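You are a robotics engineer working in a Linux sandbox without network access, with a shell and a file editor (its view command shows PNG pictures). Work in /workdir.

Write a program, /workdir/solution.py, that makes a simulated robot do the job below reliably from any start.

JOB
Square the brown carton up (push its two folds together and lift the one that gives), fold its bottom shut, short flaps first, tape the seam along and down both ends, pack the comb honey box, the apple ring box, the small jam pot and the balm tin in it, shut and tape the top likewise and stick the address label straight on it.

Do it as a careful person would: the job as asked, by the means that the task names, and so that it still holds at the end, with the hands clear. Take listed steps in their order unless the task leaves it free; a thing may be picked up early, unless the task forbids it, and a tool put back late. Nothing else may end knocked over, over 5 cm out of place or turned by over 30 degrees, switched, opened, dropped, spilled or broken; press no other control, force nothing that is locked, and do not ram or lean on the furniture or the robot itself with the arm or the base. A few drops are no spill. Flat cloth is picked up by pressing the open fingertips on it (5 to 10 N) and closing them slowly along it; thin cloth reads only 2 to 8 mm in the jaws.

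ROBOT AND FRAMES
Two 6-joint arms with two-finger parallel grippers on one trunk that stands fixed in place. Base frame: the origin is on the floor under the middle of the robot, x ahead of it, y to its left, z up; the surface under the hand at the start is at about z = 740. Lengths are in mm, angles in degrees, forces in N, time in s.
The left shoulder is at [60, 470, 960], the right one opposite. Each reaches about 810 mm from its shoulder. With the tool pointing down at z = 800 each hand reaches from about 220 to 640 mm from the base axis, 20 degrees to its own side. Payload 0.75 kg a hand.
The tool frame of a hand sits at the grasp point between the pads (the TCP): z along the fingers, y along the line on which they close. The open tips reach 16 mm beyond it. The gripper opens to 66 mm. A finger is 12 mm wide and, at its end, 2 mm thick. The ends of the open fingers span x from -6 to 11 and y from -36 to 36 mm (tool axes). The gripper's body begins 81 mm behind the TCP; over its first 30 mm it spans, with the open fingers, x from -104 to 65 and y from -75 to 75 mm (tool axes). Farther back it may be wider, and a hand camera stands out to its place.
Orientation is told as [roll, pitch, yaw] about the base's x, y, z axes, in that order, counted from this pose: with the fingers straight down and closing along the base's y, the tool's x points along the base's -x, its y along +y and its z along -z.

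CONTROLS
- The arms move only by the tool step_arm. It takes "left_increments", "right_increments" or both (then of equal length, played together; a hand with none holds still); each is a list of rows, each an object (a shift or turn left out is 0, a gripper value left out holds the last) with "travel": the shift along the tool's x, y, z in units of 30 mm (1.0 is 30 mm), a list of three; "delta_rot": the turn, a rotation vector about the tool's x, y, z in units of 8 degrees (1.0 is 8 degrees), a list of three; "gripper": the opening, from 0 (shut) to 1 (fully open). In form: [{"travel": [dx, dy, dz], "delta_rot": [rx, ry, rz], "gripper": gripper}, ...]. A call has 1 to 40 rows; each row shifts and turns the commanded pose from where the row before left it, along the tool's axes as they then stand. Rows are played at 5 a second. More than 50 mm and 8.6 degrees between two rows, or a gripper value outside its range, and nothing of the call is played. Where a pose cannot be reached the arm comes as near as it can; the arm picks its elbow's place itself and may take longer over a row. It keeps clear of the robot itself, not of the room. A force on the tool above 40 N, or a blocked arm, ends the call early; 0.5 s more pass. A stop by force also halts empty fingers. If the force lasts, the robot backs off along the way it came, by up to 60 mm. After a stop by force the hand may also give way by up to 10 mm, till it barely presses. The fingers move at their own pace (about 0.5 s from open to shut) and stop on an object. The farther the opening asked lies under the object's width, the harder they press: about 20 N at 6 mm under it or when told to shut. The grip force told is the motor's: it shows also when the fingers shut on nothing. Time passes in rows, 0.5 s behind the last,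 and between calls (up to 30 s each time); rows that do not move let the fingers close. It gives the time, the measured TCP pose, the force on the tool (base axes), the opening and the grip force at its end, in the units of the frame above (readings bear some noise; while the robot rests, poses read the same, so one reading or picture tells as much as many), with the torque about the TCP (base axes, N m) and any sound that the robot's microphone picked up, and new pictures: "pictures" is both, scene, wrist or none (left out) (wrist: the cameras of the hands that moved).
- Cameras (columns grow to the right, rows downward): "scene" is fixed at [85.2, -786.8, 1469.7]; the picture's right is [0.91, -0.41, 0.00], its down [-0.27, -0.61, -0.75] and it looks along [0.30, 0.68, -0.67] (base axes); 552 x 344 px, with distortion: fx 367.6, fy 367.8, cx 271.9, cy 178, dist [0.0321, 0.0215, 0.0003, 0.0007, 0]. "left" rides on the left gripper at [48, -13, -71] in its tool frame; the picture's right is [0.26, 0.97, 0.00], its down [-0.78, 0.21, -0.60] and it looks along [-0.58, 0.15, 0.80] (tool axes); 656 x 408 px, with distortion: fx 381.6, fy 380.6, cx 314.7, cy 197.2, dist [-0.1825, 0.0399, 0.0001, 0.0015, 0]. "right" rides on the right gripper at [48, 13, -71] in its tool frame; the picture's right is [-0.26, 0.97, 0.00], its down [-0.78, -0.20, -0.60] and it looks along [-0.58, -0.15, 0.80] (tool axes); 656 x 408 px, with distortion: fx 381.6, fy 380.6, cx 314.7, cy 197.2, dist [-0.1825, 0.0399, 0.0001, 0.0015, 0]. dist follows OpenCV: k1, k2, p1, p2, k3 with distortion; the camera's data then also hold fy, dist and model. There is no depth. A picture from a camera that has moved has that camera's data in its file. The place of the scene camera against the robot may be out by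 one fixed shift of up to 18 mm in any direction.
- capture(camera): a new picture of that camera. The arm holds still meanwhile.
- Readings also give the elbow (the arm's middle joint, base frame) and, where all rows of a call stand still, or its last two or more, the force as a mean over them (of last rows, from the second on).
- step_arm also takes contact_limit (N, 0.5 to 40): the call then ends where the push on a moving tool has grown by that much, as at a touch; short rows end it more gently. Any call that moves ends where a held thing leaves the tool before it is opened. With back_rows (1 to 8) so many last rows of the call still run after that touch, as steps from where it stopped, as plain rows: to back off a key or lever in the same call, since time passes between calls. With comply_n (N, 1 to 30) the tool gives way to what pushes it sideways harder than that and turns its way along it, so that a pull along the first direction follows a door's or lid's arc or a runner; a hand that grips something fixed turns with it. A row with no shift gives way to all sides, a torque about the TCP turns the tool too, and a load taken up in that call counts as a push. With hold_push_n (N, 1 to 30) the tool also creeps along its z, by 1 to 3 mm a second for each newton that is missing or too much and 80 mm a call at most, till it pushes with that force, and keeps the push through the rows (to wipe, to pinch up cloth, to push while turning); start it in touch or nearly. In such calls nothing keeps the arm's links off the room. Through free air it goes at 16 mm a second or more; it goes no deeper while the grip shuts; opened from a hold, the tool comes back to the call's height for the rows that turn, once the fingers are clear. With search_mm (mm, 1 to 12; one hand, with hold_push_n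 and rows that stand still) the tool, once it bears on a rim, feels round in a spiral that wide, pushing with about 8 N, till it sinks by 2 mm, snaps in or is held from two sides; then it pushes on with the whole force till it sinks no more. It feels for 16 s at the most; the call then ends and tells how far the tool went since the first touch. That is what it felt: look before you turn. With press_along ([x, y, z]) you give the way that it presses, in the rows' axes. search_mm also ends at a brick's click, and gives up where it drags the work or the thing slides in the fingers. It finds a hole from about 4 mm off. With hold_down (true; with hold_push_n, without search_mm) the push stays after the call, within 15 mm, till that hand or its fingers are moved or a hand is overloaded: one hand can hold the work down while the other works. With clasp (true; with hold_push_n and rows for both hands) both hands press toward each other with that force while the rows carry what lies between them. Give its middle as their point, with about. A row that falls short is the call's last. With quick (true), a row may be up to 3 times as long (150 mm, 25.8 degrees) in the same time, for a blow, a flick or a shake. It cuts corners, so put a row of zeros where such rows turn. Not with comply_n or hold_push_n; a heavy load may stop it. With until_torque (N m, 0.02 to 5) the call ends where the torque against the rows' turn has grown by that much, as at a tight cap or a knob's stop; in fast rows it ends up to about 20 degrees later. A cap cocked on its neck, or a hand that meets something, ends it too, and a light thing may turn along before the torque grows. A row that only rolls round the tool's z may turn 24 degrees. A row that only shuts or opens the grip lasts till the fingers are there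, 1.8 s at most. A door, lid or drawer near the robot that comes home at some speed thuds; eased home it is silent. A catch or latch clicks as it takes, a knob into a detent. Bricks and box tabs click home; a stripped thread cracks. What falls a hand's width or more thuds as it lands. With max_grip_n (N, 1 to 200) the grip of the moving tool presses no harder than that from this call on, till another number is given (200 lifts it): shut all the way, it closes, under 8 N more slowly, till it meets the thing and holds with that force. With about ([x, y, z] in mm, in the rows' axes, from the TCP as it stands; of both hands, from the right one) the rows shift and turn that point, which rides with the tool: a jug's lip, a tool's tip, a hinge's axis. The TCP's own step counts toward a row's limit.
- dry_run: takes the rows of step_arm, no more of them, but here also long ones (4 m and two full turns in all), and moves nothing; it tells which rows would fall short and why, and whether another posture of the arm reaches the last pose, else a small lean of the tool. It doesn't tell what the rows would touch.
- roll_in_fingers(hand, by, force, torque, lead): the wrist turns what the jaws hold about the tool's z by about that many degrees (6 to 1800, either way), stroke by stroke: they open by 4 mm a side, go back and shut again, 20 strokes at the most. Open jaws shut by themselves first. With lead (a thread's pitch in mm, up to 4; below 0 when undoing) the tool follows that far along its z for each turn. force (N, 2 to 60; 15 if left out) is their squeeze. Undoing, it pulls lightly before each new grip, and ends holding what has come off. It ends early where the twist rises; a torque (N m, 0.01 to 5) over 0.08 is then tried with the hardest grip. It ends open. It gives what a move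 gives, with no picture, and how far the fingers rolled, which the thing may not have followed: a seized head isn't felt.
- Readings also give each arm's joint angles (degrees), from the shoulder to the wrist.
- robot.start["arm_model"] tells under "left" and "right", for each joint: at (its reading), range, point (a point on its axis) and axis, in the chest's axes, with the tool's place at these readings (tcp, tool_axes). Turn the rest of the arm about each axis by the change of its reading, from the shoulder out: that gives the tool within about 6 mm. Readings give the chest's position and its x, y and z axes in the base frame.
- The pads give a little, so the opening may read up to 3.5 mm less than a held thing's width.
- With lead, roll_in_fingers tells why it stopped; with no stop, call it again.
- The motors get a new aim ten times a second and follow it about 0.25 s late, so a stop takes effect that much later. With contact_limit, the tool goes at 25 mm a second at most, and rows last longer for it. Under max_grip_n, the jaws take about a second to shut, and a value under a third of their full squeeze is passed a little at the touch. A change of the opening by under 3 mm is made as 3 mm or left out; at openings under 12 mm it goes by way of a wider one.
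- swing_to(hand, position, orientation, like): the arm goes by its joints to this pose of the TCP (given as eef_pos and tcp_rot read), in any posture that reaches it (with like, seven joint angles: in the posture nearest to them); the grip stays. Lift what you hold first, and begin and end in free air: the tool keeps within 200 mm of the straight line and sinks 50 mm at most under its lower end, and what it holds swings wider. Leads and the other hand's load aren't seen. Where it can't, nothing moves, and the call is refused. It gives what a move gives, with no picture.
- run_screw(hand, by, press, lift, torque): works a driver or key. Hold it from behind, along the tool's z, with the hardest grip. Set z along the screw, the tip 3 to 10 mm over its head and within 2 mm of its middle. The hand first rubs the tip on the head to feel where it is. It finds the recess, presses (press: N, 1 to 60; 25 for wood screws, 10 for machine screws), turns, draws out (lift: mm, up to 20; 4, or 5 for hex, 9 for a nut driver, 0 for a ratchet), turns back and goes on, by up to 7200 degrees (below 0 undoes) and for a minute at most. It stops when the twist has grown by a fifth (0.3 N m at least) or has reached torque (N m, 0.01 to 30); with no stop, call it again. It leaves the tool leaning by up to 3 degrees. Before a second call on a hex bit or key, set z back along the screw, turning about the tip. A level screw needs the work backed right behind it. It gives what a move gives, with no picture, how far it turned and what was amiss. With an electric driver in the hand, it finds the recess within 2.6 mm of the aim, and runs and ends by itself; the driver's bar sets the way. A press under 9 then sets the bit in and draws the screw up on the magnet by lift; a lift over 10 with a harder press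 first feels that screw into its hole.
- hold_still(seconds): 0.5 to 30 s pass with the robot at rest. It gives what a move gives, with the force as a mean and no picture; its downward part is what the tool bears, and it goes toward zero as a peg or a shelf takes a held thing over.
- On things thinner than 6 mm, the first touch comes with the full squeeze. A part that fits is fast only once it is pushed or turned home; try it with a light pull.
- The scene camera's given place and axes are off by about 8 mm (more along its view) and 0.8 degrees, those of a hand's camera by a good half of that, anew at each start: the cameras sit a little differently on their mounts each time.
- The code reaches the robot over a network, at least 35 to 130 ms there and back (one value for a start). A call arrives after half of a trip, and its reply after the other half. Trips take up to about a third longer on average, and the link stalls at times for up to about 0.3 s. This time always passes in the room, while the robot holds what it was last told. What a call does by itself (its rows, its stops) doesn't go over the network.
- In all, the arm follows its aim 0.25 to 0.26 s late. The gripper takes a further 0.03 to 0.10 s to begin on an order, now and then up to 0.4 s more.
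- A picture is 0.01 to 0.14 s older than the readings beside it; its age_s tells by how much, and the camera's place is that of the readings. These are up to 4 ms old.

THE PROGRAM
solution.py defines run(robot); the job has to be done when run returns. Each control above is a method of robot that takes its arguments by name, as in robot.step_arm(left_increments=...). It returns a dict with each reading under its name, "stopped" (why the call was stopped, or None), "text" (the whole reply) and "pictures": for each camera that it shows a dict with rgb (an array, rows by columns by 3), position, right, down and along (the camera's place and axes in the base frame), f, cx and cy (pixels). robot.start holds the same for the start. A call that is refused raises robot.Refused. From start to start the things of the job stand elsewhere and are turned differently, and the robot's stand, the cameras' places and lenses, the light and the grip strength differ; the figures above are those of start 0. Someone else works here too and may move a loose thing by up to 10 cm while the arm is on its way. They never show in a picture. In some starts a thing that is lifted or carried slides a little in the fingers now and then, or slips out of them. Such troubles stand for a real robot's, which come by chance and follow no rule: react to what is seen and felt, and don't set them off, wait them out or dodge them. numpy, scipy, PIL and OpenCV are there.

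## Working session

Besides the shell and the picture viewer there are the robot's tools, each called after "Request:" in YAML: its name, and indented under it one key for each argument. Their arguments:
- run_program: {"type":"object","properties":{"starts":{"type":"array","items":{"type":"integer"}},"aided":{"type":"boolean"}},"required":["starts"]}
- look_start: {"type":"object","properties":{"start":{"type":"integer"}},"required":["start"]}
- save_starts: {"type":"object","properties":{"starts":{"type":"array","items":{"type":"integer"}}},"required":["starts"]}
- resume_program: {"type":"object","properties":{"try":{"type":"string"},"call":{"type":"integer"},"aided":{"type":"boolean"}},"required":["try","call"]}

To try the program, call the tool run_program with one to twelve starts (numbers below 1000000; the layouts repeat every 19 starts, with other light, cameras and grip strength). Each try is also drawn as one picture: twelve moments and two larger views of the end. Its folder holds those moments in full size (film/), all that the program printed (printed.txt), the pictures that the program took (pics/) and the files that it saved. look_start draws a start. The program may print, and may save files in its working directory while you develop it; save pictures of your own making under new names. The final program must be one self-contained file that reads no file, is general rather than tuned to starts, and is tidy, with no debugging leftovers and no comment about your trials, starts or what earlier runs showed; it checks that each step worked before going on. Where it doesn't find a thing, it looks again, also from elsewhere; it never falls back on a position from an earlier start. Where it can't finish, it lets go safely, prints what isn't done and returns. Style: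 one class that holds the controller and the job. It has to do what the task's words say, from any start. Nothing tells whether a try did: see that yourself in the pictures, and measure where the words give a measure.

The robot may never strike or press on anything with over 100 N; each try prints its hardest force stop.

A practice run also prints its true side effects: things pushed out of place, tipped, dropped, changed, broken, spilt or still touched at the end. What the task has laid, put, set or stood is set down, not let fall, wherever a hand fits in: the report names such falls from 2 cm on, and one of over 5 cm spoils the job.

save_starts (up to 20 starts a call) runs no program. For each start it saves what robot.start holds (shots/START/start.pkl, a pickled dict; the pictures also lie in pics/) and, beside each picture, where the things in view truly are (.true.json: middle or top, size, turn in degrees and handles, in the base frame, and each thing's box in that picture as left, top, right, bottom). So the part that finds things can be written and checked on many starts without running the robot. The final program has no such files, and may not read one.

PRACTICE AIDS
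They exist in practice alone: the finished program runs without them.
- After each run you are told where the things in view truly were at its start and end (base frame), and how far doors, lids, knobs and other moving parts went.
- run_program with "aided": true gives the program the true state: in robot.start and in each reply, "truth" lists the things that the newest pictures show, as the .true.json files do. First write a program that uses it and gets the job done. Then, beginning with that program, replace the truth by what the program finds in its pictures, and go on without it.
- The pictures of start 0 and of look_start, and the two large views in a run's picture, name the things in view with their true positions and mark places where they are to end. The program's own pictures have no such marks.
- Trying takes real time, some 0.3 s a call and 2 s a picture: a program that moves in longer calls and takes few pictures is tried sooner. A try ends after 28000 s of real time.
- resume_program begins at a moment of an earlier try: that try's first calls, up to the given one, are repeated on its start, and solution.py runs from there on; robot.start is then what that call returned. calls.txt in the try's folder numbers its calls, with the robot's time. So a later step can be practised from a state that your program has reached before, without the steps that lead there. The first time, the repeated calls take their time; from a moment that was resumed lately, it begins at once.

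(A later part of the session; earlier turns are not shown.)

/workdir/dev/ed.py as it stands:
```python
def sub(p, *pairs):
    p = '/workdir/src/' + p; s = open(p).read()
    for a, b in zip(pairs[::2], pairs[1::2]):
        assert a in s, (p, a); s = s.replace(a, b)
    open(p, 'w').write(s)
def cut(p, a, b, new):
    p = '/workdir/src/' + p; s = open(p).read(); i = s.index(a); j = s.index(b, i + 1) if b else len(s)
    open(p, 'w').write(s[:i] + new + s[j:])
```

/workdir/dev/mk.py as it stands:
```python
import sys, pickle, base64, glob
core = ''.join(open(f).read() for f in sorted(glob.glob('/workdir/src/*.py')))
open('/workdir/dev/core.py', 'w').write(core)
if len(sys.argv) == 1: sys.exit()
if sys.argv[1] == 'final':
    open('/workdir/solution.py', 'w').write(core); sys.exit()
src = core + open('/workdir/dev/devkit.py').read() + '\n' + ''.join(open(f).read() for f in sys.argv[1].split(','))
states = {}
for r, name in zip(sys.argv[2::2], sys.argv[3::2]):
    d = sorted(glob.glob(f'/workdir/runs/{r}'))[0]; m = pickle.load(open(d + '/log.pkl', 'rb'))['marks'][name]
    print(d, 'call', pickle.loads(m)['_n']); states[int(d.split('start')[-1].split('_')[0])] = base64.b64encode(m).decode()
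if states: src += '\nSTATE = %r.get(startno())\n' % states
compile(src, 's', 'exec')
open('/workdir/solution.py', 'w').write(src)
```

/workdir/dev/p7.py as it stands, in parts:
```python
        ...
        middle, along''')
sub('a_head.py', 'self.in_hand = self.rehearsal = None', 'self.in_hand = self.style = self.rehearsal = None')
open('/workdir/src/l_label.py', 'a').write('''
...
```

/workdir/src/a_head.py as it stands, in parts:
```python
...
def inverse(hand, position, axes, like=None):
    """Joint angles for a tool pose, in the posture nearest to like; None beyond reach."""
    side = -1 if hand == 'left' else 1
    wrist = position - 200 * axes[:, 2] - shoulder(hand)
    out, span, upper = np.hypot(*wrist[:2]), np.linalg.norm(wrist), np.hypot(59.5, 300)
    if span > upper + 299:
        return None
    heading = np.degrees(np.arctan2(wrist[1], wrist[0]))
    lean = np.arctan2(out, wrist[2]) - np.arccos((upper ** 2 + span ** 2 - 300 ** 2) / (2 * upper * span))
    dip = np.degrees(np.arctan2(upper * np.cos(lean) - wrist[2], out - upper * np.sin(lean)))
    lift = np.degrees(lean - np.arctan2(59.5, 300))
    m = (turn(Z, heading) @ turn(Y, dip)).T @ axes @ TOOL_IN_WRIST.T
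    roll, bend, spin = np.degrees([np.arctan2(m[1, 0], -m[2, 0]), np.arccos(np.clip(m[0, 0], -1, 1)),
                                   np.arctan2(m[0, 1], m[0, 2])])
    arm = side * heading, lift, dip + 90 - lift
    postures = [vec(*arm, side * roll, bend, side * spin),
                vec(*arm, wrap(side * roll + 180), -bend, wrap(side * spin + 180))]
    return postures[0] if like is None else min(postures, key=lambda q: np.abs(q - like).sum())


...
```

```bash
cd /workdir/dev; cat > x.py <<'E'
from ed import *
sub('a_head.py', "    if span > upper + 299:", "    if not 50 < span < upper + 299:")
E
python3 x.py; python3 mk.py; for k in 38 39 40 42 45 48 52 53 54; do echo "--- $k"; grep "lags\|tape \|aim \|in hand" ../runs/064_start$k/out.txt | grep -v find | cut -c1-260; done; cat t66.py
```

```text
--- 38
  gun in hand [2 2 -1] [-92 -15 1] g 21.7 
  #103 aim [-1 1 4] [-1 -1 -0] seen [60 8 98] true [61 9 97] [53 90 51 90]
  lags -3,1,1 16,2,7rrr 11,-2,-0r 7,8,13rrr -3,-0,-2rrr -11,-2,-7 -12,6,11SrS -2,-1,-5 -3,1,0
  gun in hand [6 -1 -2] [-89 -17 -0] g 21.9 
== run_tape #130 390s cpu35
  tape 30 30 31 31 31 32 32 32 31 31 31 31 31 32 23 23
--- 39
  gun in hand [3 -0 -4] [-90 -18 1] g 21.8 
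  #118 aim [-0 1 6] [-2 -2 -1] seen [59 15 102] true [58 17 102] [53 90 51 90]
  lags -2,2,1 16,2,6rr 13,-2,-1r 8,7,13rrr -2,-1,-1rrr -12,-1,-7 -12,8,12SrS -2,-0,-3 -2,-0,0
  gun in hand [3 -1 -4] [-91 -15 -0] g 21.9 
== run_tape #145 416s cpu35
  tape 26 27 29 30 31 31 31 31 30 30 30 31 29 27 25 25
--- 40
  gun in hand [6 -0 -1] [-87 -19 1] g 21.8 
  #182 aim [-1 1 0] [-1 -1 -0] seen [59 4 100] true [60 5 97] [53 90 52 90]
  lags -3,2,2 15,1,6rr 9,-1,1 6,9,14rrr -2,-0,1rrr -11,-1,-5 -12,7,14SrS -2,-2,-2 -1,-0,2
  gun in hand [7 0 -2] [-88 -15 1] g 21.9 
== run_tape #211 573s cpu45
  tape 28 29 30 31 31 32 32 32 31 31 31 31 26 25 24 23
--- 42
  #130 aim False []
  gun in hand [5 -1 -2] [-89 -19 1] g 21.8 
  #142 aim [-3 1 -1] [-1 -2 -1] seen [60 8 98] true [59 9 98] [52 90 51 90]
  lags -1,3,1 12,2,4 8,-0,-0 7,6,12rrr -0,-2,-2rrr -6,-0,-5 -10,8,11SrS -0,-1,-3 -2,2,0
  gun in hand [5 -3 -2] [-89 -16 3] g 22.3 
== run_tape #171 473s cpu41
  tape 31 31 32 32 33 32 32 32 32 31 31 33 31 31 -0 -0
  gun in hand [5 -1 -0] [-89 -19 1] g 21.8 
  #189 aim [-4 2 -0] [-0 -1 -1] seen [61 2 96] true [61 3 97] [90 90 90 90]
  lags -1,1,0 11,3,4 8,-1,-2 7,6,11rrr -1,-1,-2rrr -7,-1,-7 -11,5,10SrS -1,-1,-4 -3,1,-0
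  gun in hand [6 -3 -1] [-88 -16 3] g 22.3 
  tape 31 31 32 32 32 32 32 32 32 31 31 32 32 31 1 0
  gun in hand [5 -1 -2] [-88 -19 1] g 21.8 
  #236 aim [-3 2 4] [-0 -4 0] seen [59 15 97] true [61 15 97] [90 90 90 90]
  lags 0,2,1 14,1,6 9,-2,-1 11,7,12rr 0,-2,-2rrr -10,-1,-0S -12,5,18rS 1,-3,-3 -0,-0,-0
  gun in hand [14 -2 -4] [-81 -18 -1] g 21.8 
  tape 32 31 32 32 32 32 33 32 32 31 31 33 31 30 -0 -1
The tape may not reach down both ends.
--- 45
  gun in hand [3 -1 -3] [-91 -19 1] g 21.8 
  #185 aim [1 0 0] [-1 -1 -0] seen [60 5 103] true [62 7 102] [51 90 53 90]
  lags -2,2,1 14,1,5 8,-1,0 6,6,12rrr -1,-1,-1rrr -8,-0,-5 -9,7,11SrS -3,-0,-0 -2,1,-1
  gun in hand [3 0 -3] [-91 -13 1] g 22.2 
== run_tape #212 598s cpu41
  tape 28 30 31 32 32 32 32 33 32 31 31 31 36 35 -0 -1
  gun in hand [3 -0 -1] [-90 -19 1] g 21.8 
  #231 aim [0 -0 -3] [-0 -1 -0] seen [59 1 101] true [60 3 100] [90 90 90 90]
  lags -3,2,1 13,1,4 8,-2,-1 6,6,12rrr -2,-2,-3rrr -8,-2,-7 -11,2,3SrS -2,-1,-4 -3,2,0
  gun in hand [3 1 -2] [-91 -12 1] g 22.3 
  tape 29 31 32 32 32 32 33 33 32 31 31 32 36 35 1 -1
  gun in hand [3 -0 0] [-91 -19 2] g 21.8 
  #277 aim [-0 -0 -3] [0 -1 -1] seen [61 -1 99] true [59 3 99] [90 90 90 90]
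  lags -3,2,-0 14,0,4 8,-2,-1 7,6,11rrr -1,-2,-2rrr -8,-3,-6 -11,5,8SrS -3,-1,-4 -4,1,-0
  gun in hand [3 1 0] [-92 -13 1] g 22.0 
  tape 29 31 31 32 32 33 33 33 32 32 32 32 36 36 0 -1
The tape may not reach down both ends.
--- 48
  gun in hand [-2 1 -2] [-96 -15 1] g 21.8 
  #127 aim [-1 0 4] [0 -1 -0] seen [58 7 100] true [57 8 99] [52 90 52 90]
  lags -4,2,2 14,2,5r 9,-2,-2 7,6,12rrr -3,-3,-2rrr -9,-2,-6 -12,5,9SrS -4,-0,-4 -4,0,0
  gun in hand [6 -0 -1] [-88 -17 1] g 21.8 
== run_tape #154 442s cpu36
  tape 31 31 32 32 32 32 32 32 31 31 31 35 31 31 23 21
--- 52
  gun in hand [-4 -2 -2] [-97 -17 1] g 21.8 
  #131 aim [2 1 3] [-1 -2 -1] seen [57 10 104] true [58 10 102] [52 90 51 90]
  lags -3,1,1 12,3,6 7,-0,1 7,10,16rrr -4,0,-2rrr -8,-1,-4 -12,9,17SrS -3,-1,-2 -5,0,-0
  gun in hand [8 1 -4] [-87 -12 -0] g 22.0 
== run_tape #157 475s cpu48
  tape 0 31 32 32 32 32 32 32 31 31 31 31 -0 31 1 -1
  gun in hand [-2 -2 -11] [-95 -17 -2] g 21.8 
  #176 aim [1 1 8] [-0 -5 -0] seen [58 25 101] true [59 25 100] [90 90 90 90]
  lags -2,1,2 12,2,4r 8,-2,-0 7,9,14rrr -3,-1,-1rrr -8,-2,-6r -6,1,1SrS -3,-0,-4 -3,-0,-0
  gun in hand [3 3 -11] [-90 -13 -4] g 21.8 
  tape 32 32 32 32 32 31 31 31 31 30 32 1 31 31 9 10
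  gun in hand [-2 -2 -2] [-95 -19 2] g 21.8 
  #223 aim [1 1 3] [-1 -1 -1] seen [59 6 101] true [61 8 100] [90 90 90 90]
  start_tape room -inf [12]
--- 53
  gun in hand [1 -1 -2] [-93 -18 1] g 21.7 
  #123 aim [-1 0 -2] [1 -1 0] seen [58 1 100] true [57 3 99] [51 90 52 90]
  lags -2,1,2 17,1,5rr 12,-1,-0r 7,8,14rrr -4,-0,-1rrr -21,-3,-9r -20,-1,1rS -2,-1,-4 -3,1,1
  gun in hand [2 -0 3] [-91 -18 5] g 21.7 
== run_tape #150 439s cpu41
  tape 28 29 31 31 31 31 31 31 31 30 31 34 33 32 24 23
--- 54
  gun in hand [4 -0 -0] [-89 -18 -1] g 21.4 
  #162 aim [-0 -0 -5] [0 0 -0] seen [62 -7 101] true [63 -5 99] [50 90 52 90]
  lags -1,2,-0 17,1,6rr 13,-1,0 7,8,14rrr -2,1,-2rrr -19,-1,-7r -14,3,4rS -0,2,-5 -1,5,-0
  gun in hand [3 1 5] [-91 -13 3] g 21.8 
== run_tape #193 540s cpu53
  tape 30 30 31 31 31 32 31 32 31 30 32 31 32 31 22 21
from lib import *
for d in sorted(glob.glob('/workdir/runs/' + sys.argv[1])):
    D = pickle.load(open(d + '/log.pkl', 'rb'))
    for name, m in D['marks'].items():
        if not name.startswith('aim_gun'): continue
        st = pickle.loads(m); s = CartonJob.__new__(CartonJob); s.__dict__.update(st)
        if not s.in_hand: continue
        o, Dk = s.deck(0 * Z, np.eye(3))[:2]; out = ''
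        for x in D['log']:
            if st['_n'] < x['n'] < st['_n'] + 22 and 'goal' in x and 'right' in x['tracks']:
                def rp(q):
                    p, R = forward('right', q + s.offset['right']); G = R @ s.in_hand[1].T; Gd = Dk.T @ G
                    return (p + R @ ((ROLLER - s.in_hand[0]) @ s.in_hand[1]) - o) @ Dk, np.degrees(np.arctan2(Gd[0, 0], -Gd[2, 0]))
                (g, l0), (p, l) = rp(x['goal']['right']), rp(rq(x['rep'], 'right'))
                if g[2] < 0 and (g[0] > 0) == (sys.argv[2] == 'R') and abs(g[0]) < 120 or abs(g[0] - 152) < 1 and sys.argv[2] == 'R':
                    out += f" {g[2]:.0f}:{p.round().astype(int)}l{l0:.0f}>{l:.0f}F{(vec(*x['rep']['right_ft_force']) @ Dk).round().astype(int)}" + ''.join(w[0] for w in (x['rep'].get('heard') or '').split(', ') if w)
        print(d[-2:], re.sub(' +', ' ', out).replace('[ ', '['))
```

```bash
cd /workdir && ls src dev | head -150 && wc -l src/*.py && cat src/i_tape.py
```

```text
dev:
ba.pkl
base.py
cam.py
core.py
devkit.py
e1.py
e10.py
e11.py
e12.py
e13.py
e14.py
e15.py
e16.py
e17.py
e18.py
e19.py
e2.py
e20.py
e21.py
e22.py
e23.py
e24.py
e25.py
e26.py
e27.py
e28.py
e29.py
e3.py
e30.py
e31.py
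e32.py
e33.py
e34.py
e35.py
e36.py
e37.py
e38.py
e39.py
e4.py
e40.py
e5.py
e6.py
e7.py
e8.py
e9.py
ed.py
edge.py
fake.py
fingers.pkl
fit1.py
flow.py
lay.py
lg.py
lib.py
lv.py
memmon.sh
mk.py
mock.py
mon.py
mont.py
o.sh
p1.py
p2.py
p3.py
p4.py
p5.py
p6.py
p7.py
pnp.pkl
probe1.py
rect.py
sv.py
t1.py
t10.py
t11.py
t12.py
t13.py
t14.py
t15.py
t16.py
t17.py
t18.py
t19.py
t2.py
t20.py
t21.py
t22.py
t23.py
t24.py
t25.py
t26.py
t27.py
t28.py
t29.py
t3.py
t30.py
t31.py
t32.py
t33.py
t34.py
t35.py
t36.py
t37.py
t38.py
t39.py
t4.py
t40.py
t41.py
t42.py
t43.py
t44.py
t45.py
t46.py
t47.py
t48.py
t49.py
t5.py
t50.py
t51.py
t52.py
t53.py
t54.py
t55.py
t56.py
t57.py
t58.py
t59.py
t6.py
t60.py
t61.py
t62.py
t63.py
t64.py
t65.py
t66.py
t67.py
t68.py
t69.py
t7.py
t70.py
t71.py
t8.py
t9.py
tg.py
tl.py
top.py
try.sh
views.py
x.py
   210 src/a_head.py
   192 src/b_motion.py
    94 src/c_camera.py
   200 src/d_fit.py
   172 src/e_room.py
   222 src/e_survey.py
    93 src/f_open.py
   119 src/g_stand.py
    71 src/h_flaps.py
   223 src/i_tape.py
    60 src/j_turn.py
   178 src/k_pack.py
    63 src/l_label.py
    69 src/m_job.py
     4 src/z_tail.py
  1970 total

    # ---------------------------------------------------------------- taping

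    def gun_grasp(self, place, up, opening, axes=GUN_GRIP[1]):
        """The pose that takes the lying gun by its handle; by default so slanted that the gun's weight rests the handle on the hand."""
        return vec(*place[:2], TABLE + 29 + up) + turn(Z, place[2]) @ GUN_GRIP[0], turn(Z, place[2]) @ axes, opening

    def gun_room(self, place):
        """How well a place suits the gun between the seams: clear of the carton's work place, and easy to take it from."""
        own = self.things.pop('tape gun')
        corners = np.column_stack([np.vstack(self.solids('tape gun', place)), np.zeros(24)])
        room = min(self.leeway(right=[self.gun_grasp(place, up, 50) for up in (110, 50, -5)]), self.gap(corners, self.obstacles()) - 10,
                   (-560 - place[1]) / 2, self.on_table(place) - 70)
        self.things['tape gun'] = own
        return room

    def grip_gun(self, axes):
        """True if the right hand has closed on the gun's handle."""
        self.travel('right', *self.gun_grasp(self.places['tape gun'], 90, 50, axes))
        if not self.still_there('tape gun', 'right'):
            return False
        place = self.places['tape gun']
        self.move(right=self.gun_grasp(place, 50, 50, axes), rest=1)
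        self.settle('right')
        self.move(right=self.gun_grasp(place, 0, 50, axes), speed=60)
        self.grip('right', 0)
        if not 17 < self.opening('right') < 28:
            self.release_gun(place, axes)
            return False
        self.gun_home = place if self.gun_home is None else self.gun_home
        return True

    def release_gun(self, place, axes):
        self.move(right=self.gun_grasp(place, 0, 30, axes), speed=10)
        self.grip('right', 50)
        self.move(right=self.gun_grasp(place, 90, 50, axes), speed=80)
        self.note('tape gun', place)

    def slide_gun(self, place):
        """Slide the gun over the table to a place. True once it lies there."""
        if np.abs(self.places['tape gun'] - place).max() > 12 and self.grip_gun(TOOL_DOWN):
            self.move(right=self.gun_grasp(place, 1, 0, TOOL_DOWN), speed=45, spin=10, rest=1)
            self.release_gun(place, TOOL_DOWN)
            self.search('tape gun')
        return np.abs(self.places['tape gun'] - place).max() <= 12

    def gun_place(self):
        """A near place that suits the gun and, while the carton is flat, is out of the way of the hand that opens it."""
        hand = np.array([(*(self.carton.middle + out * self.carton.axes[:, 0] + up * Z), 30) for out, up in ((235, 30), (285, 70), (335, 85))])

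        def rating(place):
            in_the_way = np.clip(12 - self.gap(hand, self.boxes(self.solids('tape gun', place))), 0, 30) / 3 * (self.carton.square < 10)
            room = self.gun_room(place)
            return min(room, 16, 5 * room - 24) - in_the_way - np.linalg.norm(place - self.places['tape gun']) / 50

        return max((vec(*place) for place in itertools.product(range(380, 481, 25), range(-610, -686, -25), (5, 15))), key=rating)

    def lay_gun_ready(self):
        """True once the gun lies where it suits."""
        if self.gun_room(self.places['tape gun']) < 7:
            self.slide_gun(self.gun_place())
        return self.gun_room(self.places['tape gun']) > 3

    def take_gun(self):
        """True if the right hand has lifted the gun."""
        self.search('tape gun')
        if self.gun_room(self.places['tape gun']) < 1:
            self.lay_gun_ready()
        if not self.grip_gun(GUN_GRIP[1]):
            return False
        self.things.pop('tape gun')
        self.in_hand = GUN_GRIP
        self.load['right'] = [(*(vec(*ball[:3]) - GUN_GRIP[0]) @ GUN_GRIP[1], ball[3]) for ball in GUN_BALLS]
        self.move(right=self.gun_grasp(self.places['tape gun'], 110, 0), speed=80)
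        return self.keeps('right', 'tape gun')

    def roller(self, along, up, lean, across=0):
        """The pose that holds the gun upright over the seam, with its handle leaning to the left and its roller at this spot."""
        axes = turn(Y, -lean) @ frame(-Y, x=-Z)
        return self.deck(vec(along, across, up) + axes @ (self.in_hand[0] - ROLLER), axes @ self.in_hand[1], 0)

    def tape_on_anything(self, shot):
        warm = self.tones(shot).warm
        return warm > .37, warm < .33, 200 * warm

    def fit_gun(self, shots):
        """How the hand holds the gun, going by the outline of its tape; None if that isn't seen."""
        position, axes = self.pose('right')

        def grip(numbers):
            return self.in_hand[0] + numbers[:3], turn(numbers[3:], 1) @ self.in_hand[1]

        def build(numbers):
            return [position + (solid - grip(numbers)[0]) @ grip(numbers)[1] @ axes.T for solid in GUN_TAPE]

        numbers, agree, in_view = self.fit(shots, build, np.zeros(6), (5, 3, 5, 1.5, 3, 1.5), self.tape_on_anything, (36, 24, 14, 8, 5, 3), 5.)
        return grip(numbers) if agree > max(20, .3 * in_view) else None

    def aim_gun(self):
        """Hold the gun over the seam, and see both how the carton stands and how the gun hangs. True if that has worked."""
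        if not self.in_hand and not self.take_gun():
            return False
        self.travel('right', *self.roller(60, 100, 15), rest=2)
        if not self.keeps('right', 'tape gun'):
            return False
        shots = []
        for elevation in (34, 20, 50):
            shots += self.view('left', self.deck(vec(40, 0, 80), Z)[0], self.carton_yaw() + 180, elevation, 380) + self.look('scene')
            grip = self.recognise(shots, .45, [self.with_flaps(*flaps) for flaps in (SPRUNG, SHUT)]) and self.fit_gun(shots)
            if grip:
                self.in_hand = grip
                return True
        self.put_gun_down()
        self.locate(*HANDS)
        return False

    def put_gun_down(self):
        place = self.places['tape gun']
        self.park('left')
        self.travel('right', *self.gun_grasp(place, 90, 0))
        if self.keeps('right', 'tape gun'):
            self.move(right=self.gun_grasp(place, 25, 0), rest=1)
            self.settle('right')
            self.move(right=self.gun_grasp(place, -5, 0), speed=30)
            self.in_hand, self.load['right'] = None, []
            self.release_gun(place, GUN_GRIP[1])

    def hold_seam(self, skew):
        """Press both long flaps shut with the left hand, a finger on each."""
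        def at(press):
            return self.deck(*tip(vec(-80, 0, 2 - press), pointing(skew, 30), 50, (8, 0, 17)))

        self.travel('left', *at(-80))
        self.move(at(-55))
        self.move(at(32), speed=45)
        self.note_carton(self.with_flaps(*SHUT))

    def roll(self, *spots, **options):
        """Take the roller through spots. Gives what is heard: a rip for each stretch of tape that runs off, a snap where it parts."""
        self.sounds = []
        self.move(right=[self.roller(*spot) for spot in spots], **options)
        return self.sounds

    def start_tape(self, lean):
        """Roll the tape up the right wall and along the seam as far as the left hand. True if it is heard to run off."""
        self.travel('right', *self.roller(165, 45, lean + 12))
        self.roll((152, -31, lean), rest=1)
        self.settle('right')
        self.roll((110, -31, lean), (112, -6, lean), (110, -33, lean), speed=30)
        self.roll((113, -6, lean), speed=30)
        heard = self.roll((140, -2, lean + 1), (138, 18, lean + 4), (124, 26, lean + 5), (110, 22, lean + 5),
                          (110, 2, lean + 3, PRESS_SWAY), (0, 2, 15, PRESS_SWAY), speed=40)
        self.shift('left', 60 * Z)
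        if self.rehearsal or len(heard) > 1 and 'snap' not in heard:
            return True
        self.roll((10, 60, 15), (60, 150, 15), speed=60)
        self.shift('left', 60 * Z)
        self.note_carton(self.with_flaps(*SPRUNG))
        return False

    def holds(self):
        """The roomiest poses in which the left hand can press on the far long flap while the gun goes by.

        The jaws stay about level, since a fingertip that lies on its side digs into the card.
        """
        poses = [self.deck(*tip(vec(along, 68, 2), pointing(heading, pitch, flip + roll), 0, (3 + 5 * cos(flip), 0, 17))) for along in (-70, -45, -20, 5)
                 for heading in range(-70, 1, 10) for pitch in (20, 28, 36, 45) for flip in (0, 180) for roll in (0, -25, 25)]
        guns = [self.roller(*spot) for spot in ((-60, 2, 18), (-112, 4, 28), (-142, 18, 40), (-148, -34, 47))]
        return sorted(poses, key=lambda pose: -self.leeway([(pose[0] + up * Z, *pose[1:]) for up in (35, -20)], guns, ['carton']))[:10]

    def end_tape(self, hold, lean):
        """With the left hand pressing the carton down, roll on and down the left wall, where the blade parts the tape."""
        self.travel('left', hold[0] + 35 * Z, *hold[1:])
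        self.shift('left', -55 * Z, speed=40)
        self.roll((-60, 2, 18, PRESS_SWAY), (-112, 4, 28, PRESS_SWAY), (-122, 22, 34), (-142, 18, 40), (-150, -6, lean), speed=40)
        self.roll((-113, -6, lean), speed=30)
        if 'snap' not in self.roll((-113, -31, lean), speed=30):
            self.roll((-110, -2, lean), (-110, -31, lean), speed=30)
        self.roll((-148, -28, lean), (-148, -5, 42), (-142, 30, 32), (-110, 110, 15), speed=60)
        self.roll((80, 130, 15))
        self.shift('left', 70 * Z - 25 * hold[1][:, 2], speed=50)

    def tape_signs(self, shots):
        """How much more orange than the card beside it each stretch of the seam and of its two legs looks at best; nan if unseen."""
        stretches = [(vec(along, 0, 2), Z) for along in range(-110, 111, 20)]
        stretches += [(vec(124 * side, 0, up), side * X) for side in (-1, 1) for up in (-10, -27)]
        signs = np.full(len(stretches), np.nan)
        for shot, (index, (spot, normal)) in itertools.product(shots, enumerate(stretches)):
            points = np.array([[self.deck(spot + side * across * Y, normal)[0] for across in (7, 10, 13, 36, 39, 42)] for side in (-1, 1)])
            pixels = self.project(shot, points)
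            if unit(shot.eye - points[0, 0]) @ self.deck(spot, normal)[1] > .25 and self.sample(shot.seen, pixels).min() > .99:
                warm = self.tones(shot, pixels).warm
                signs[index] = np.fmax(signs[index], warm[:, :3].mean() - warm[:, 3:].mean())
        return signs

    def run_tape(self):
        """True if the gun has laid its tape from end to end."""
        self.insist(self.aim_gun)
        self.perform(self.hold_seam, LEFT_SKEWS)
        if not self.perform(self.start_tape, (12, 16, 8, 4)):
            return False
        self.perform(self.end_tape, self.holds(), (47, 44, 50))
        self.put_gun_down()
        return True

    def bare_stretches(self):
        """Look at the seam and at both end walls. Gives, for each stretch that should be taped, whether it is seen to be bare."""
        shots = self.locate(*HANDS, or_else=[self.with_flaps(*SPRUNG)])
        for hand, side in zip(HANDS, (-1, 1)):
            shots += self.view(hand, self.deck(vec(124 * side, 0, -20), Z)[0], self.carton_yaw() + 90 - 90 * side, 25, 300)
        return (self.tape_signs(shots) < .05) | (self.carton.flaps[0].min() < 75)

    def close_end(self):
        """Shut the upper end of the standing carton and tape it."""
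        self.insist(self.fold_flaps)
        for _ in range(3):
            self.insist(self.run_tape)
            bare = self.bare_stretches()
            if not bare.any():
                return
        if bare[:-4].any():
            raise RuntimeError('the tape does not stick')
        print('The tape may not reach down both ends.')
```

```bash
cd /workdir && cat src/m_job.py && cat dev/mon.py && cat dev/e33.py dev/e38.py && cat dev/devkit.py
```

```text
    # ---------------------------------------------------------------- the job

    @staticmethod
    def insist(step, *arguments):
        """Repeat a step till it has worked."""
        if not any(step(*arguments) for _ in range(4)):
            raise RuntimeError(step.__name__.replace('_', ' ') + ' keeps failing')

    def find_things(self):
        """True once the cameras are placed and all things are found."""
        for hand in HANDS:
            self.anchor(hand)
        shots = self.survey()
        flat = self.calibrate(shots)
        if flat is not None:
            self.note_carton(self.lying(*flat, 2))
            self.table = self.find_table(shots)
            for name in reversed(PATTERNS):
                self.search(name, shots)
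        return flat is not None

    def square_carton(self):
        self.insist(self.find_things)
        self.insist(self.lay_gun_ready)
        self.insist(self.open_up)
        self.insist(self.set_upright)

    def shut_and_tape_bottom(self):
        self.close_end()

    def turn_carton_over(self):
        self.insist(self.lay_down)
        self.locate(*HANDS)
        self.insist(self.set_upright)

    def shut_and_tape_top(self):
        self.close_end()

    def put_gun_back(self):
        self.insist(self.slide_gun, self.gun_home)

    def label_carton(self):
        self.insist(self.stick_label)

    def let_go(self):
        """Set down what the hands hold and take them away from everything."""
        for hand in HANDS:
            held = next((name for name in self.places if name not in self.things), None) if self.load[hand] else None
            try:
                if held in GOODS:
                    self.set_down(hand, held, self.places[held], self.style)
                elif held:
                    self.put_gun_down()
                self.grip(hand, OPEN, max_grip_n=200)
                self.park(hand)
            except (RuntimeError, self.robot.Refused) as trouble:
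                print(f'The {hand} hand stays where it is: {trouble}')

    def run(self):
        steps = [self.square_carton, self.shut_and_tape_bottom, self.turn_carton_over, self.pack_goods,
                 self.shut_and_tape_top, self.put_gun_back, self.label_carton]
        try:
            while steps:
                steps[0]()
                steps.pop(0)
        except (RuntimeError, self.robot.Refused) as trouble:
            print(f'Stopped: {trouble}. Not done:', ', '.join(step.__name__.replace('_', ' ') for step in steps))
        self.let_go()
def tape_signs(s, shots):
    r = np.ones(16) if fake() else CartonJob.tape_signs(s, shots); print('  tape', ' '.join('-' if np.isnan(x) else f'{100 * x:.0f}' for x in r)); return r
def label_on_carton(s, shots):
    r = (1, 0) if fake() else CartonJob.label_on_carton(s, shots); t = s.T.get('address label'); m, R = tcarton(s)[:2]
    print('  label', np.round(r, 2), 'true', t and ((s.true(t['centre']) - m) @ R).round(), t and wrap(t['yaw'] + s.gyaw - np.degrees(np.arctan2(R[1, 0], R[0, 0])), 90), t and t['tilt']); return r
def still_there(s, name, hand):
    if fake(): return True
    r = CartonJob.still_there(s, name, hand)
    if not r: print(f'  #{s.robot.n} not there:', name)
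    return r
def gun_in_hand(s):
    if fake(): return
    s.look('scene', 'right'); t = s.T['red tape gun']; p, R = s.pose('right'); G = R @ GUN_GRIP[1].T
    print('  gun in hand', (GUN_GRIP[0] + (s.true(t['centre']) - p) @ G).round(), (GUN_GRIP[0] + (s.true(t['handles'][0]) - p) @ G).round(), 'g', s.opening('right'), 'old' * (t['_n'] != s.robot.n))
def take_gun(s):
    r = CartonJob.take_gun(s)
    if r: gun_in_hand(s)
    return r
def put_gun_down(s): gun_in_hand(s); CartonJob.put_gun_down(s)
def deckof(s):
    m, R = tcarton(s)[:2]; u = R[:, 0]; return m + 51 * Z, np.column_stack([u, np.cross(Z, u), Z])
def truegun(s):
    from scipy.optimize import least_squares
    t = s.T['red tape gun']; c = s.true(t['centre']); h = s.true(t['handles'][0]); tp, tR = s.pose('right'); G0 = tR @ s.in_hand[1].T
    def f(r):
        G = turn(r, 1) @ G0
        return np.r_[c + G @ vec(-94, -17, 0) - h, 1.5 * (np.degrees(np.arccos(np.clip(G[2, 2], -1, 1))) - t['tilt']), .1 * r]
    return c, turn(least_squares(f, np.zeros(3)).x, 1) @ G0
def aim_gun(s):
    if fake(): s.fit_gun = lambda shots: GUN_GRIP
    s.fits = []; r = CartonJob.aim_gun(s)
    if fake(): del s.fit_gun
    elif r and 'red tape gun' in s.T:
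        c, G = truegun(s); o, D = deckof(s); p, R = s.pose('right'); o2, D2 = s.deck(0 * Z, np.eye(3))[:2]
        print(f'  #{s.robot.n} aim', (s.in_hand[0] - GUN_GRIP[0]).round(), turn_vector(s.in_hand[1] @ GUN_GRIP[1].T).round(), 'seen', ((p + R @ ((ROLLER - s.in_hand[0]) @ s.in_hand[1]) - o2) @ D2).round(), 'true', ((c + G @ ROLLER - o) @ D).round(), s.carton.flaps[0].round())
    else: print(f'  #{s.robot.n} aim', r, s.fits)
    return r
def stand_up(s):
    CartonJob.stand_up(s); print(f'  #{s.robot.n} stood g', s.opening('right'))
def roll(s, *spots, **k):
    if s.rehearsal: return CartonJob.roll(s, *spots, **k)
    r = CartonJob.roll(s, *spots, **k)
    if fake(): return ['rip'] * 3 + ['snap'] * (spots[-1][0] < -100)
    (p, R), (p0, R0) = s.pose('right'), s.goal_pose('right'); a = (ROLLER - s.in_hand[0]) @ s.in_hand[1]
    s.lags = getattr(s, 'lags', '') + ' ' + ','.join(f'{x:.0f}' for x in (p + R @ a - p0 - R0 @ a) @ s.deck(Z, np.eye(3))[1]) + ''.join(x[0] for x in r).replace('s', 'S')
    if spots[-1][1] >= 130: print('  lags', s.lags); s.lags = ''
    return r
def stow(s, name, *a):
    r = CartonJob.stow(s, name, *a)
    if not fake(): s.look('scene', 'right'); t = s.T[name]; m, R = tcarton(s)[:2]; print(f'  #{s.robot.n} stowed', name, r, ((s.true(t['centre']) - m) @ R).round(), 'tilt', t['tilt'])
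    return r
def drag(s, name, spot, shift, spin=0): r = CartonJob.drag(s, name, spot, shift, spin); print(f'  #{s.robot.n} drag', name, spot.round(), shift.round(), round(spin), r, 'from', s.carton.middle[:2].round(), round(s.carton_yaw())); return r
def carry(s, name, plan): print(f'  #{s.robot.n} carry', name, round(plan[0]), plan[1:]); return CartonJob.carry(s, name, plan)
for f in (aim_gun, stand_up, tape_signs, label_on_carton, still_there, take_gun, put_gun_down, roll, stow, drag, carry): setattr(Dev, f.__name__, f)
def marked(*names):
    for n in names:
        def f(s, *a, _n=n, _f=getattr(Dev, n), **k):
            r = _f(s, *a, **k)
            if not s.rehearsal: s.mark(next(_n + x for x in ('', '2', '3', '4', '5', '6', '7', '8', '9', 'x') if _n + x not in s.marks or x == 'x'))
            return r
        f.__name__ = n; setattr(Dev, n, f)
def setup(s, crutch=True):
    s.show = ''; s.quiet = True; s.crutch = crutch; marked('lay_gun_ready', 'open_up', 'set_upright', 'fold_flaps', 'aim_gun', 'run_tape', 'lay_down', 'pack_good', 'take_label')
if fake():
    def grip(s, h, o, **k):
        f = traceback.extract_stack()[-2].name
        return CartonJob.grip(s, h, {'grip_gun': 22, 'pick': 50}.get(f, o) if o == 0 else o, **k)
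    Dev.grip = grip; Dev.has = Dev.keeps = lambda *a: True
    Dev.opening = lambda s, h: max(2.5, CartonJob.opening(s, h))
    Dev.feel_down = lambda s, *h: [TABLE] * len(h)
def exp(s):
    setup(s); steps(s); s.let_go()
def exp(s):
    setup(s, False); steps(s, 'square_carton', 'shut_and_tape_bottom'); s.let_go()

import pickle, base64, os, time, traceback
np.set_printoptions(precision=1, suppress=True, linewidth=220)
def print(*a):
    with open('out.txt', 'a') as f: f.write(re.sub(r'(?<=\S) +', ' ', ' '.join(str(x) for x in a)).replace('[ ', '[').replace('. ', ' ').replace('.]', ']') + '\n')
def startno(): return int(os.getcwd().split('start')[-1].split('_')[0].split('/')[0])
def cs(a): return np.cos(np.radians(a))
def sn(a): return np.sin(np.radians(a))
def RPY(*a): return Rotation.from_euler('xyz', a, degrees=True).as_matrix() @ TOOL_DOWN
class Proxy:
    def __init__(s, robot): s.r = robot; s.start = robot.start; s.Refused = robot.Refused; s.n = 0; s.log = []; s.T = {}; s.note(robot.start, 'start', {}, 0); s.job = None
    def note(s, rep, name, kw, inc=1):
        s.n += inc
        for t in rep.get('truth') or []: s.T[t['name'].replace('brown carton ', '')] = {**t, '_n': s.n}
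        s.log.append(dict(n=s.n, call=name, kw={k: (len(v) if k.endswith('ments') else v) for k, v in kw.items()}, rep={k: v for k, v in rep.items() if k not in ('pictures', 'truth', 'arm_model')}, T=dict(s.T)))
        for c, p in (rep.get('pictures') or {}).items(): cv2.imwrite(f'c{s.n:03d}_{c}.png', p['rgb'][..., ::-1])
        return rep
    def __getattr__(s, name): return lambda **kw: s.note(getattr(s.r, name)(**kw), name, kw)
class Dev(CartonJob):
    show = ''; gyaw = 0; gauge = np.zeros(3)
    def __init__(s, robot):
        s.shots = []; s.marks = {}
        if not STATE: super().__init__(Proxy(robot))
        else:
            s.robot = Proxy(robot)
            st = pickle.loads(base64.b64decode(STATE)); s.robot.n = st.pop('_n'); s.robot.T = {**{k: {**t, '_n': -1} for k, t in st.pop('_T').items()}, **s.robot.T}; s.__dict__.update(st)
            s.reading.update(robot.start); s.__dict__.setdefault('load', {h: [] for h in HANDS}); s.__dict__.setdefault('in_hand', None); s.rehearsal = None; s.sounds = []
            s.stand = s.boxes([block(*part) for part in STAND])
    @property
    def T(s): return s.robot.T
    def mark(s, name):
        st = {k: v for k, v in s.__dict__.items() if k not in ('robot', 'shots', 'marks', 'reading', 'tc')}
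        st['reading'] = {k: v for k, v in s.reading.items() if k not in ('pictures', 'truth', 'arm_model', 'text')}
        s.marks[name] = pickle.dumps({**st, '_n': s.robot.n, '_T': s.T}); print(f'== {name} #{s.robot.n} {s.reading["clock"]:.0f}s cpu{time.process_time():.0f}')
    def develop(s, *a):
        s.shots.append(dict(args=(a[0], {**a[1], 'rgb': None}, *a[2:]), n=s.robot.n, T=dict(s.T))); return super().develop(*a)
    def W(s):
        c = [(T['_n'], 180 - T['now'] if k == 'back wall' else T['now']) for k, T in s.T.items() if k.endswith(' wall')]
        return 65.4 if fake() and max(c)[1] > 132 else round(max(c)[1], 1)
    def status(s):
        T = s.T; o = ''
        if 'C' in s.show and 'brown carton' in T: t = T['brown carton']; m, R = s.tc()[:2]; o += f"C{m.round().astype(int)} y{np.degrees(np.arctan2(R[1, 0], R[0, 0])):.0f} t{np.degrees(np.arccos(np.abs(R[2]).max())):.0f} W{s.W():.0f} "
        if 'G' in s.show and 'red tape gun' in T: t = T['red tape gun']; o += f"G{t['centre']} y{t['yaw']} t{t['tilt']} h{t['handles'][0]} "
        for e in ('bottom', 'top'):
            if e[0] in s.show: o += e[0] + '[' + ' '.join(f"{w[0]}{T[f'{w} {e} flap']['now']:.0f}" for w in ('left', 'right', 'front', 'back') if f'{w} {e} flap' in T) + '] '
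        return o
    def anchor(s, h):
        s.why = s.reading.get('stopped') or ' '.join(l[30:] for l in s.reading['text'].split('\n') if 'out of reach' in l) or getattr(s, 'why', None); super().anchor(h)
    def play(s, tracks, **kw):
        if s.rehearsal: return s.rehearse_rows(tracks)
        s.why = None; n0 = len(s.robot.log); ok = super().play(tracks, **kw); s.why = s.why or next((x["rep"]["stopped"][8:60] for x in s.robot.log[n0:] if x["rep"].get("stopped")), None); L = s.reading; o = f"#{s.robot.n} {L['clock']:.0f}s "
        s.robot.log[-1].update(aim=dict(s.aim), goal=dict(s.goal), drift=dict(s.drift), trim=dict(s.trim), offset=dict(s.offset), tracks={h: np.array([t[0] for t in tr]) for h, tr in tracks.items()})
        for h in tracks:
            p = s.pose(h)[0]; o += f"{h[0].upper()}{p.round().astype(int)} e{(p - s.goal_pose(h)[0]).round().astype(int)} F{s.force(h).round().astype(int)} g{s.opening(h):.0f} "
        o = ' '.join((o + (s.status() if kw.get('pictures') else '')).replace('.0,', ',').replace('.0]', ']').replace('.0 ', ' ').split()).replace('[ ', '[')
        extra = [l for l in L['text'].split('\n') if any(w in l for w in ('short', 'sound', 'clear of', 'slid', 'left the'))]
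        if ok and getattr(s, 'quiet', 0) and not extra and not (s.why and 'held thing' not in s.why): return ok
        print(o + (f" STOP {s.why[:110]}" if s.why else '') + (' ' + ' '.join(extra)[:160] if extra else '')); return ok
    def calibrate(s, shots):
        c = super().calibrate(shots); t = s.T.get('brown carton')
        if t and c is not None: s.gyaw = c[2] - t['yaw']; s.gauge = vec(*c[:2], 0) - turn(Z, s.gyaw) @ vec(*t['centre'][:2], 0)
        print('flat', c); return c
    def tplace(s, name):
        t = s.T.get({'tape gun': 'red tape gun', 'label feeder': 'address label'}.get(name, name))
        if not t: return None
        p = np.r_[s.true(t['centre'])[:2], t['yaw'] + s.gyaw + 90 * (name in ('label feeder', 'leaflet'))]
        return p - 107 * turn(Z, p[2])[:, 0] * (name == 'leaflet')
    def sight(s, name, shots, near=None):
        if fake(): return 1, s.places[name].copy()
        score, p = super().sight(name, shots, near); t = s.tplace(name); e = None if t is None else np.r_[(p - t)[:2], wrap((p - t)[2], 180) * (name not in ('balm tin', 'small jam pot'))]
        if score < .55 or (e is not None and np.abs(e).max() > (25 if name == 'leaflet' else 4.5)) or not getattr(s, 'quiet', 0): print(f'  #{s.robot.n} find {name} {score:.2f}', p.round(), 'err', None if e is None else e.round())
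        return score, p
    def true(s, p): return turn(Z, s.gyaw) @ vec(*p) + s.gauge
    def tpose(s, name): t = s.T[name]; return s.true(t['centre']), turn(Z, t['yaw'] + s.gyaw)
    def tc(s):
        """true carton: middle, axes, square, flaps"""
        T = s.T; sides = ('front', 'right', 'back', 'left'); sq = s.W()
        fl = np.array([[T.get(f'{w} {e} flap', {}).get('now', 0) for w in sides] for e in ('bottom', 'top')])
        so = s.carton_solids(vec(0, 0, 0), np.eye(3), sq, fl); names = [n for w in sides for n in ('brown carton' if w == 'front' else w + ' wall', w + ' bottom flap', w + ' top flap')]
        for back in (0, 1, 2, 3, 5, 99):
            top = max(T[n]['_n'] for n in names if n in T); use = [(x.mean(0), s.true(T[n]['centre'])) for n, x in zip(names, so) if n in T and T[n]['_n'] >= top - back]
            if len(use) > 3: break
        a, b = map(np.array, zip(*use)); R = Rotation.align_vectors(b - b.mean(0), a - a.mean(0))[0].as_matrix()
        return b.mean(0) - R @ a.mean(0), R, sq, fl
    def pc(s):
        m, R, sq, fl = s.tc(); s.things['carton'] = s.carton_solids(m, R, sq, fl); print(f'   carton {m.round()} yaw {np.degrees(np.arctan2(R[1, 0], R[0, 0])):.1f} v {R[:, 1].round(2).tolist()} sq {sq} flaps(f r b l) {fl.round().astype(int).tolist()}'); return m, R, sq, fl
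    def best_style(s, action, *c, **k):
        t = time.process_time(); r = super().best_style(action, *c, **k); print(f'  {action.__name__} room {r[0]:.0f} {[x for x in r[1] if np.isscalar(x)]}') if (r[0] < 6 or not getattr(s, 'quiet', 0)) and traceback.extract_stack()[-2].name == 'perform' else 0; return r
    def go(s, left=None, right=None, **kw):
        s.move_joints(*[None if t is None else [inverse(h, *w[:2]) for w in (t if isinstance(t, list) else [t])] for h, t in zip(HANDS, (left, right))], **kw)
    def peek(s, h, eye, target, up=None, off=10):
        best = None; d = unit(vec(*target) - eye)
        for a in range(0, 360, 10):
            R = frame(d, y=vec(.01, .02, 1)) @ turn(Z, a) @ turn(X, -off) @ s.mount[h][1].T; q = inverse(h, eye - R @ s.mount[h][0], R)
            if joint_margin(q) > 6:
                c = np.abs(q - s.goal[h])[3:].sum() + 4 * max(0, 900 - min(x[:, 2].min() for x in s.hand_solids(h, q, 66)))
                if best is None or c < best[0]: best = c, q
        if best is None: return print('no view')
        s.move_joints(**{h: best[1]}, opening=OPEN); return s.look(h)[0]
    def dump(s):
        pickle.dump(dict(log=s.robot.log, marks=s.marks, shots=s.shots, mount=s.mount, balance=s.balance, offset=s.offset, mount_error=s.mount_error), open('log.pkl', 'wb'))
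STATE = None
def run(robot):
    s = Dev(robot)
    try: exp(s)
    except Exception: print(traceback.format_exc()[-1200:])
    finally: s.dump()

def fake(): return 'fake' in os.getcwd()
def why(s, **poses):
    o = {}; B = []
    for h, p in poses.items():
        q = inverse(h, *p[:2])
        if q is None: o[h] = None; continue
        b = s.arm_balls(h, q, (p[2] if len(p) > 2 and p[2] is not None else s.opening(h))); B.append(b)
        o[h] = dict(q=q.round().astype(int).tolist(), stand=round(s.gap(b, s.stand) - 38), **{k: (round(s.gap(b[:8], s.boxes(v))), round(s.gap(b[8:], s.boxes(v)))) for k, v in s.things.items() if s.gap(b, s.boxes(v)) < 30})
    if len(B) == 2: d = np.linalg.norm(B[0][:, None, :3] - B[1][None, :, :3], axis=2) - B[0][:, 3:] - B[1][:, 3]; o['apart'] = round(d.min()), tuple(int(x) for x in np.unravel_index(d.argmin(), d.shape))
    print(o)
def tcarton(s):
    m, R, sq, fl = s.tc()
    if abs(R[2, 1]) > .8:
        u = R[:, 0] * (1 if R[1, 0] < 0 else -1)
        if R[1, 0] > 0: fl = fl[:, [2, 3, 0, 1]]
        if R[2, 1] > 0: fl = fl[::-1][:, [2, 1, 0, 3]]; sq = 180 - sq
        u = unit(u * (1, 1, 0)); R = np.column_stack([u, -Z, np.cross(Z, u)])
    return m, R, sq, fl
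def fit_carton(s, shots, guess):
    if fake(): return 999, 999, guess
    r = CartonJob.fit_carton(s, shots, guess); s.fits = getattr(s, 'fits', []) + [r[:2]]; return r
def locate(s, *a, **k):
    s.fits = []; old = s.carton
    try: shots = CartonJob.locate(s, *a, **k); o = ''
    except RuntimeError as e:
        if not getattr(s, 'crutch', 0) or 'should be' not in str(e): print(s.fits); raise
        shots = []; o = 'LOST'
    c = s.carton; o += f'  #{s.robot.n} carton {c.middle[:2].round().astype(int)} y{s.carton_yaw():.0f} sq{c.square:.0f} ' + ' '.join(f'{a}/{b}' for a, b in s.fits)
    if 'brown carton' in s.T and not fake():
        m, R, sq, fl = tcarton(s); e = np.r_[c.middle - m, wrap(s.carton_yaw() - np.degrees(np.arctan2(R[1, 0], R[0, 0]))), c.square - sq]
        if np.abs(e).max() > 3.5: o += f' err{e.round().astype(int)}'
        if np.abs(fl - c.flaps).max() > 8 or ((fl > 8) & (fl < 86)).any(): o += f' {c.flaps[0].round().astype(int)} true{fl.round().astype(int).ravel()}'
        if getattr(s, 'crutch', 0) and (np.abs(e).max() > 9 or 'LOST' in o): s.note_carton(s.shape(m, R, sq, np.where(fl > 85, 90, fl))); o += ' CRUTCH'
    print(' '.join(o.split()).replace('[ ', '[')); return shots
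Dev.fit_carton = fit_carton; Dev.locate = locate
def marked(*names):
    for n in names:
        def f(s, *a, _n=n, **k):
            r = getattr(CartonJob, _n)(s, *a, **k)
            if not s.rehearsal: s.mark(next(_n + x for x in ('', '2', '3', '4', '5', '6', '7', '8', '9', 'x') if _n + x not in s.marks or x == 'x'))
            return r
        f.__name__ = n; setattr(Dev, n, f)
STEPS = ['square_carton', 'shut_and_tape_bottom', 'turn_carton_over', 'pack_goods', 'shut_and_tape_top', 'put_gun_back', 'label_carton']
def steps(s, first=STEPS[0], last=STEPS[-1]):
    for n in STEPS[STEPS.index(first):STEPS.index(last) + 1]: getattr(s, n)(); s.mark(n)
def trace(s, *names):
    """carton pose after each move"""
    base = CartonJob.move
    def move(s, *a, **k):
        if s.rehearsal or names and not any(f.name in names for f in traceback.extract_stack()): return base(s, *a, **k)
        q = s.quiet; r = base(s, *a, **k); s.look('scene'); m, R, sq, fl = s.tc(); u = R[:, 0] * -np.sign(R[1, 0]); line = next(f.lineno for f in traceback.extract_stack()[::-1] if f.name not in ('move', 'move_both', 'shift', 'roll', '<lambda>'))
        print(f' #{s.robot.n}', m.round().astype(int), f'{np.degrees(np.arctan2(u[1], u[0])):.1f} sq{sq:.0f}', fl[int(R[2, 1] > 0)].round().astype(int), *[h[0] + str((s.pose(h)[0] - s.goal_pose(h)[0]).round().astype(int)) + f'{np.linalg.norm(s.force(h)):.0f}N' for h in HANDS]); return r
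    Dev.move = move
Dev.trace = trace
```

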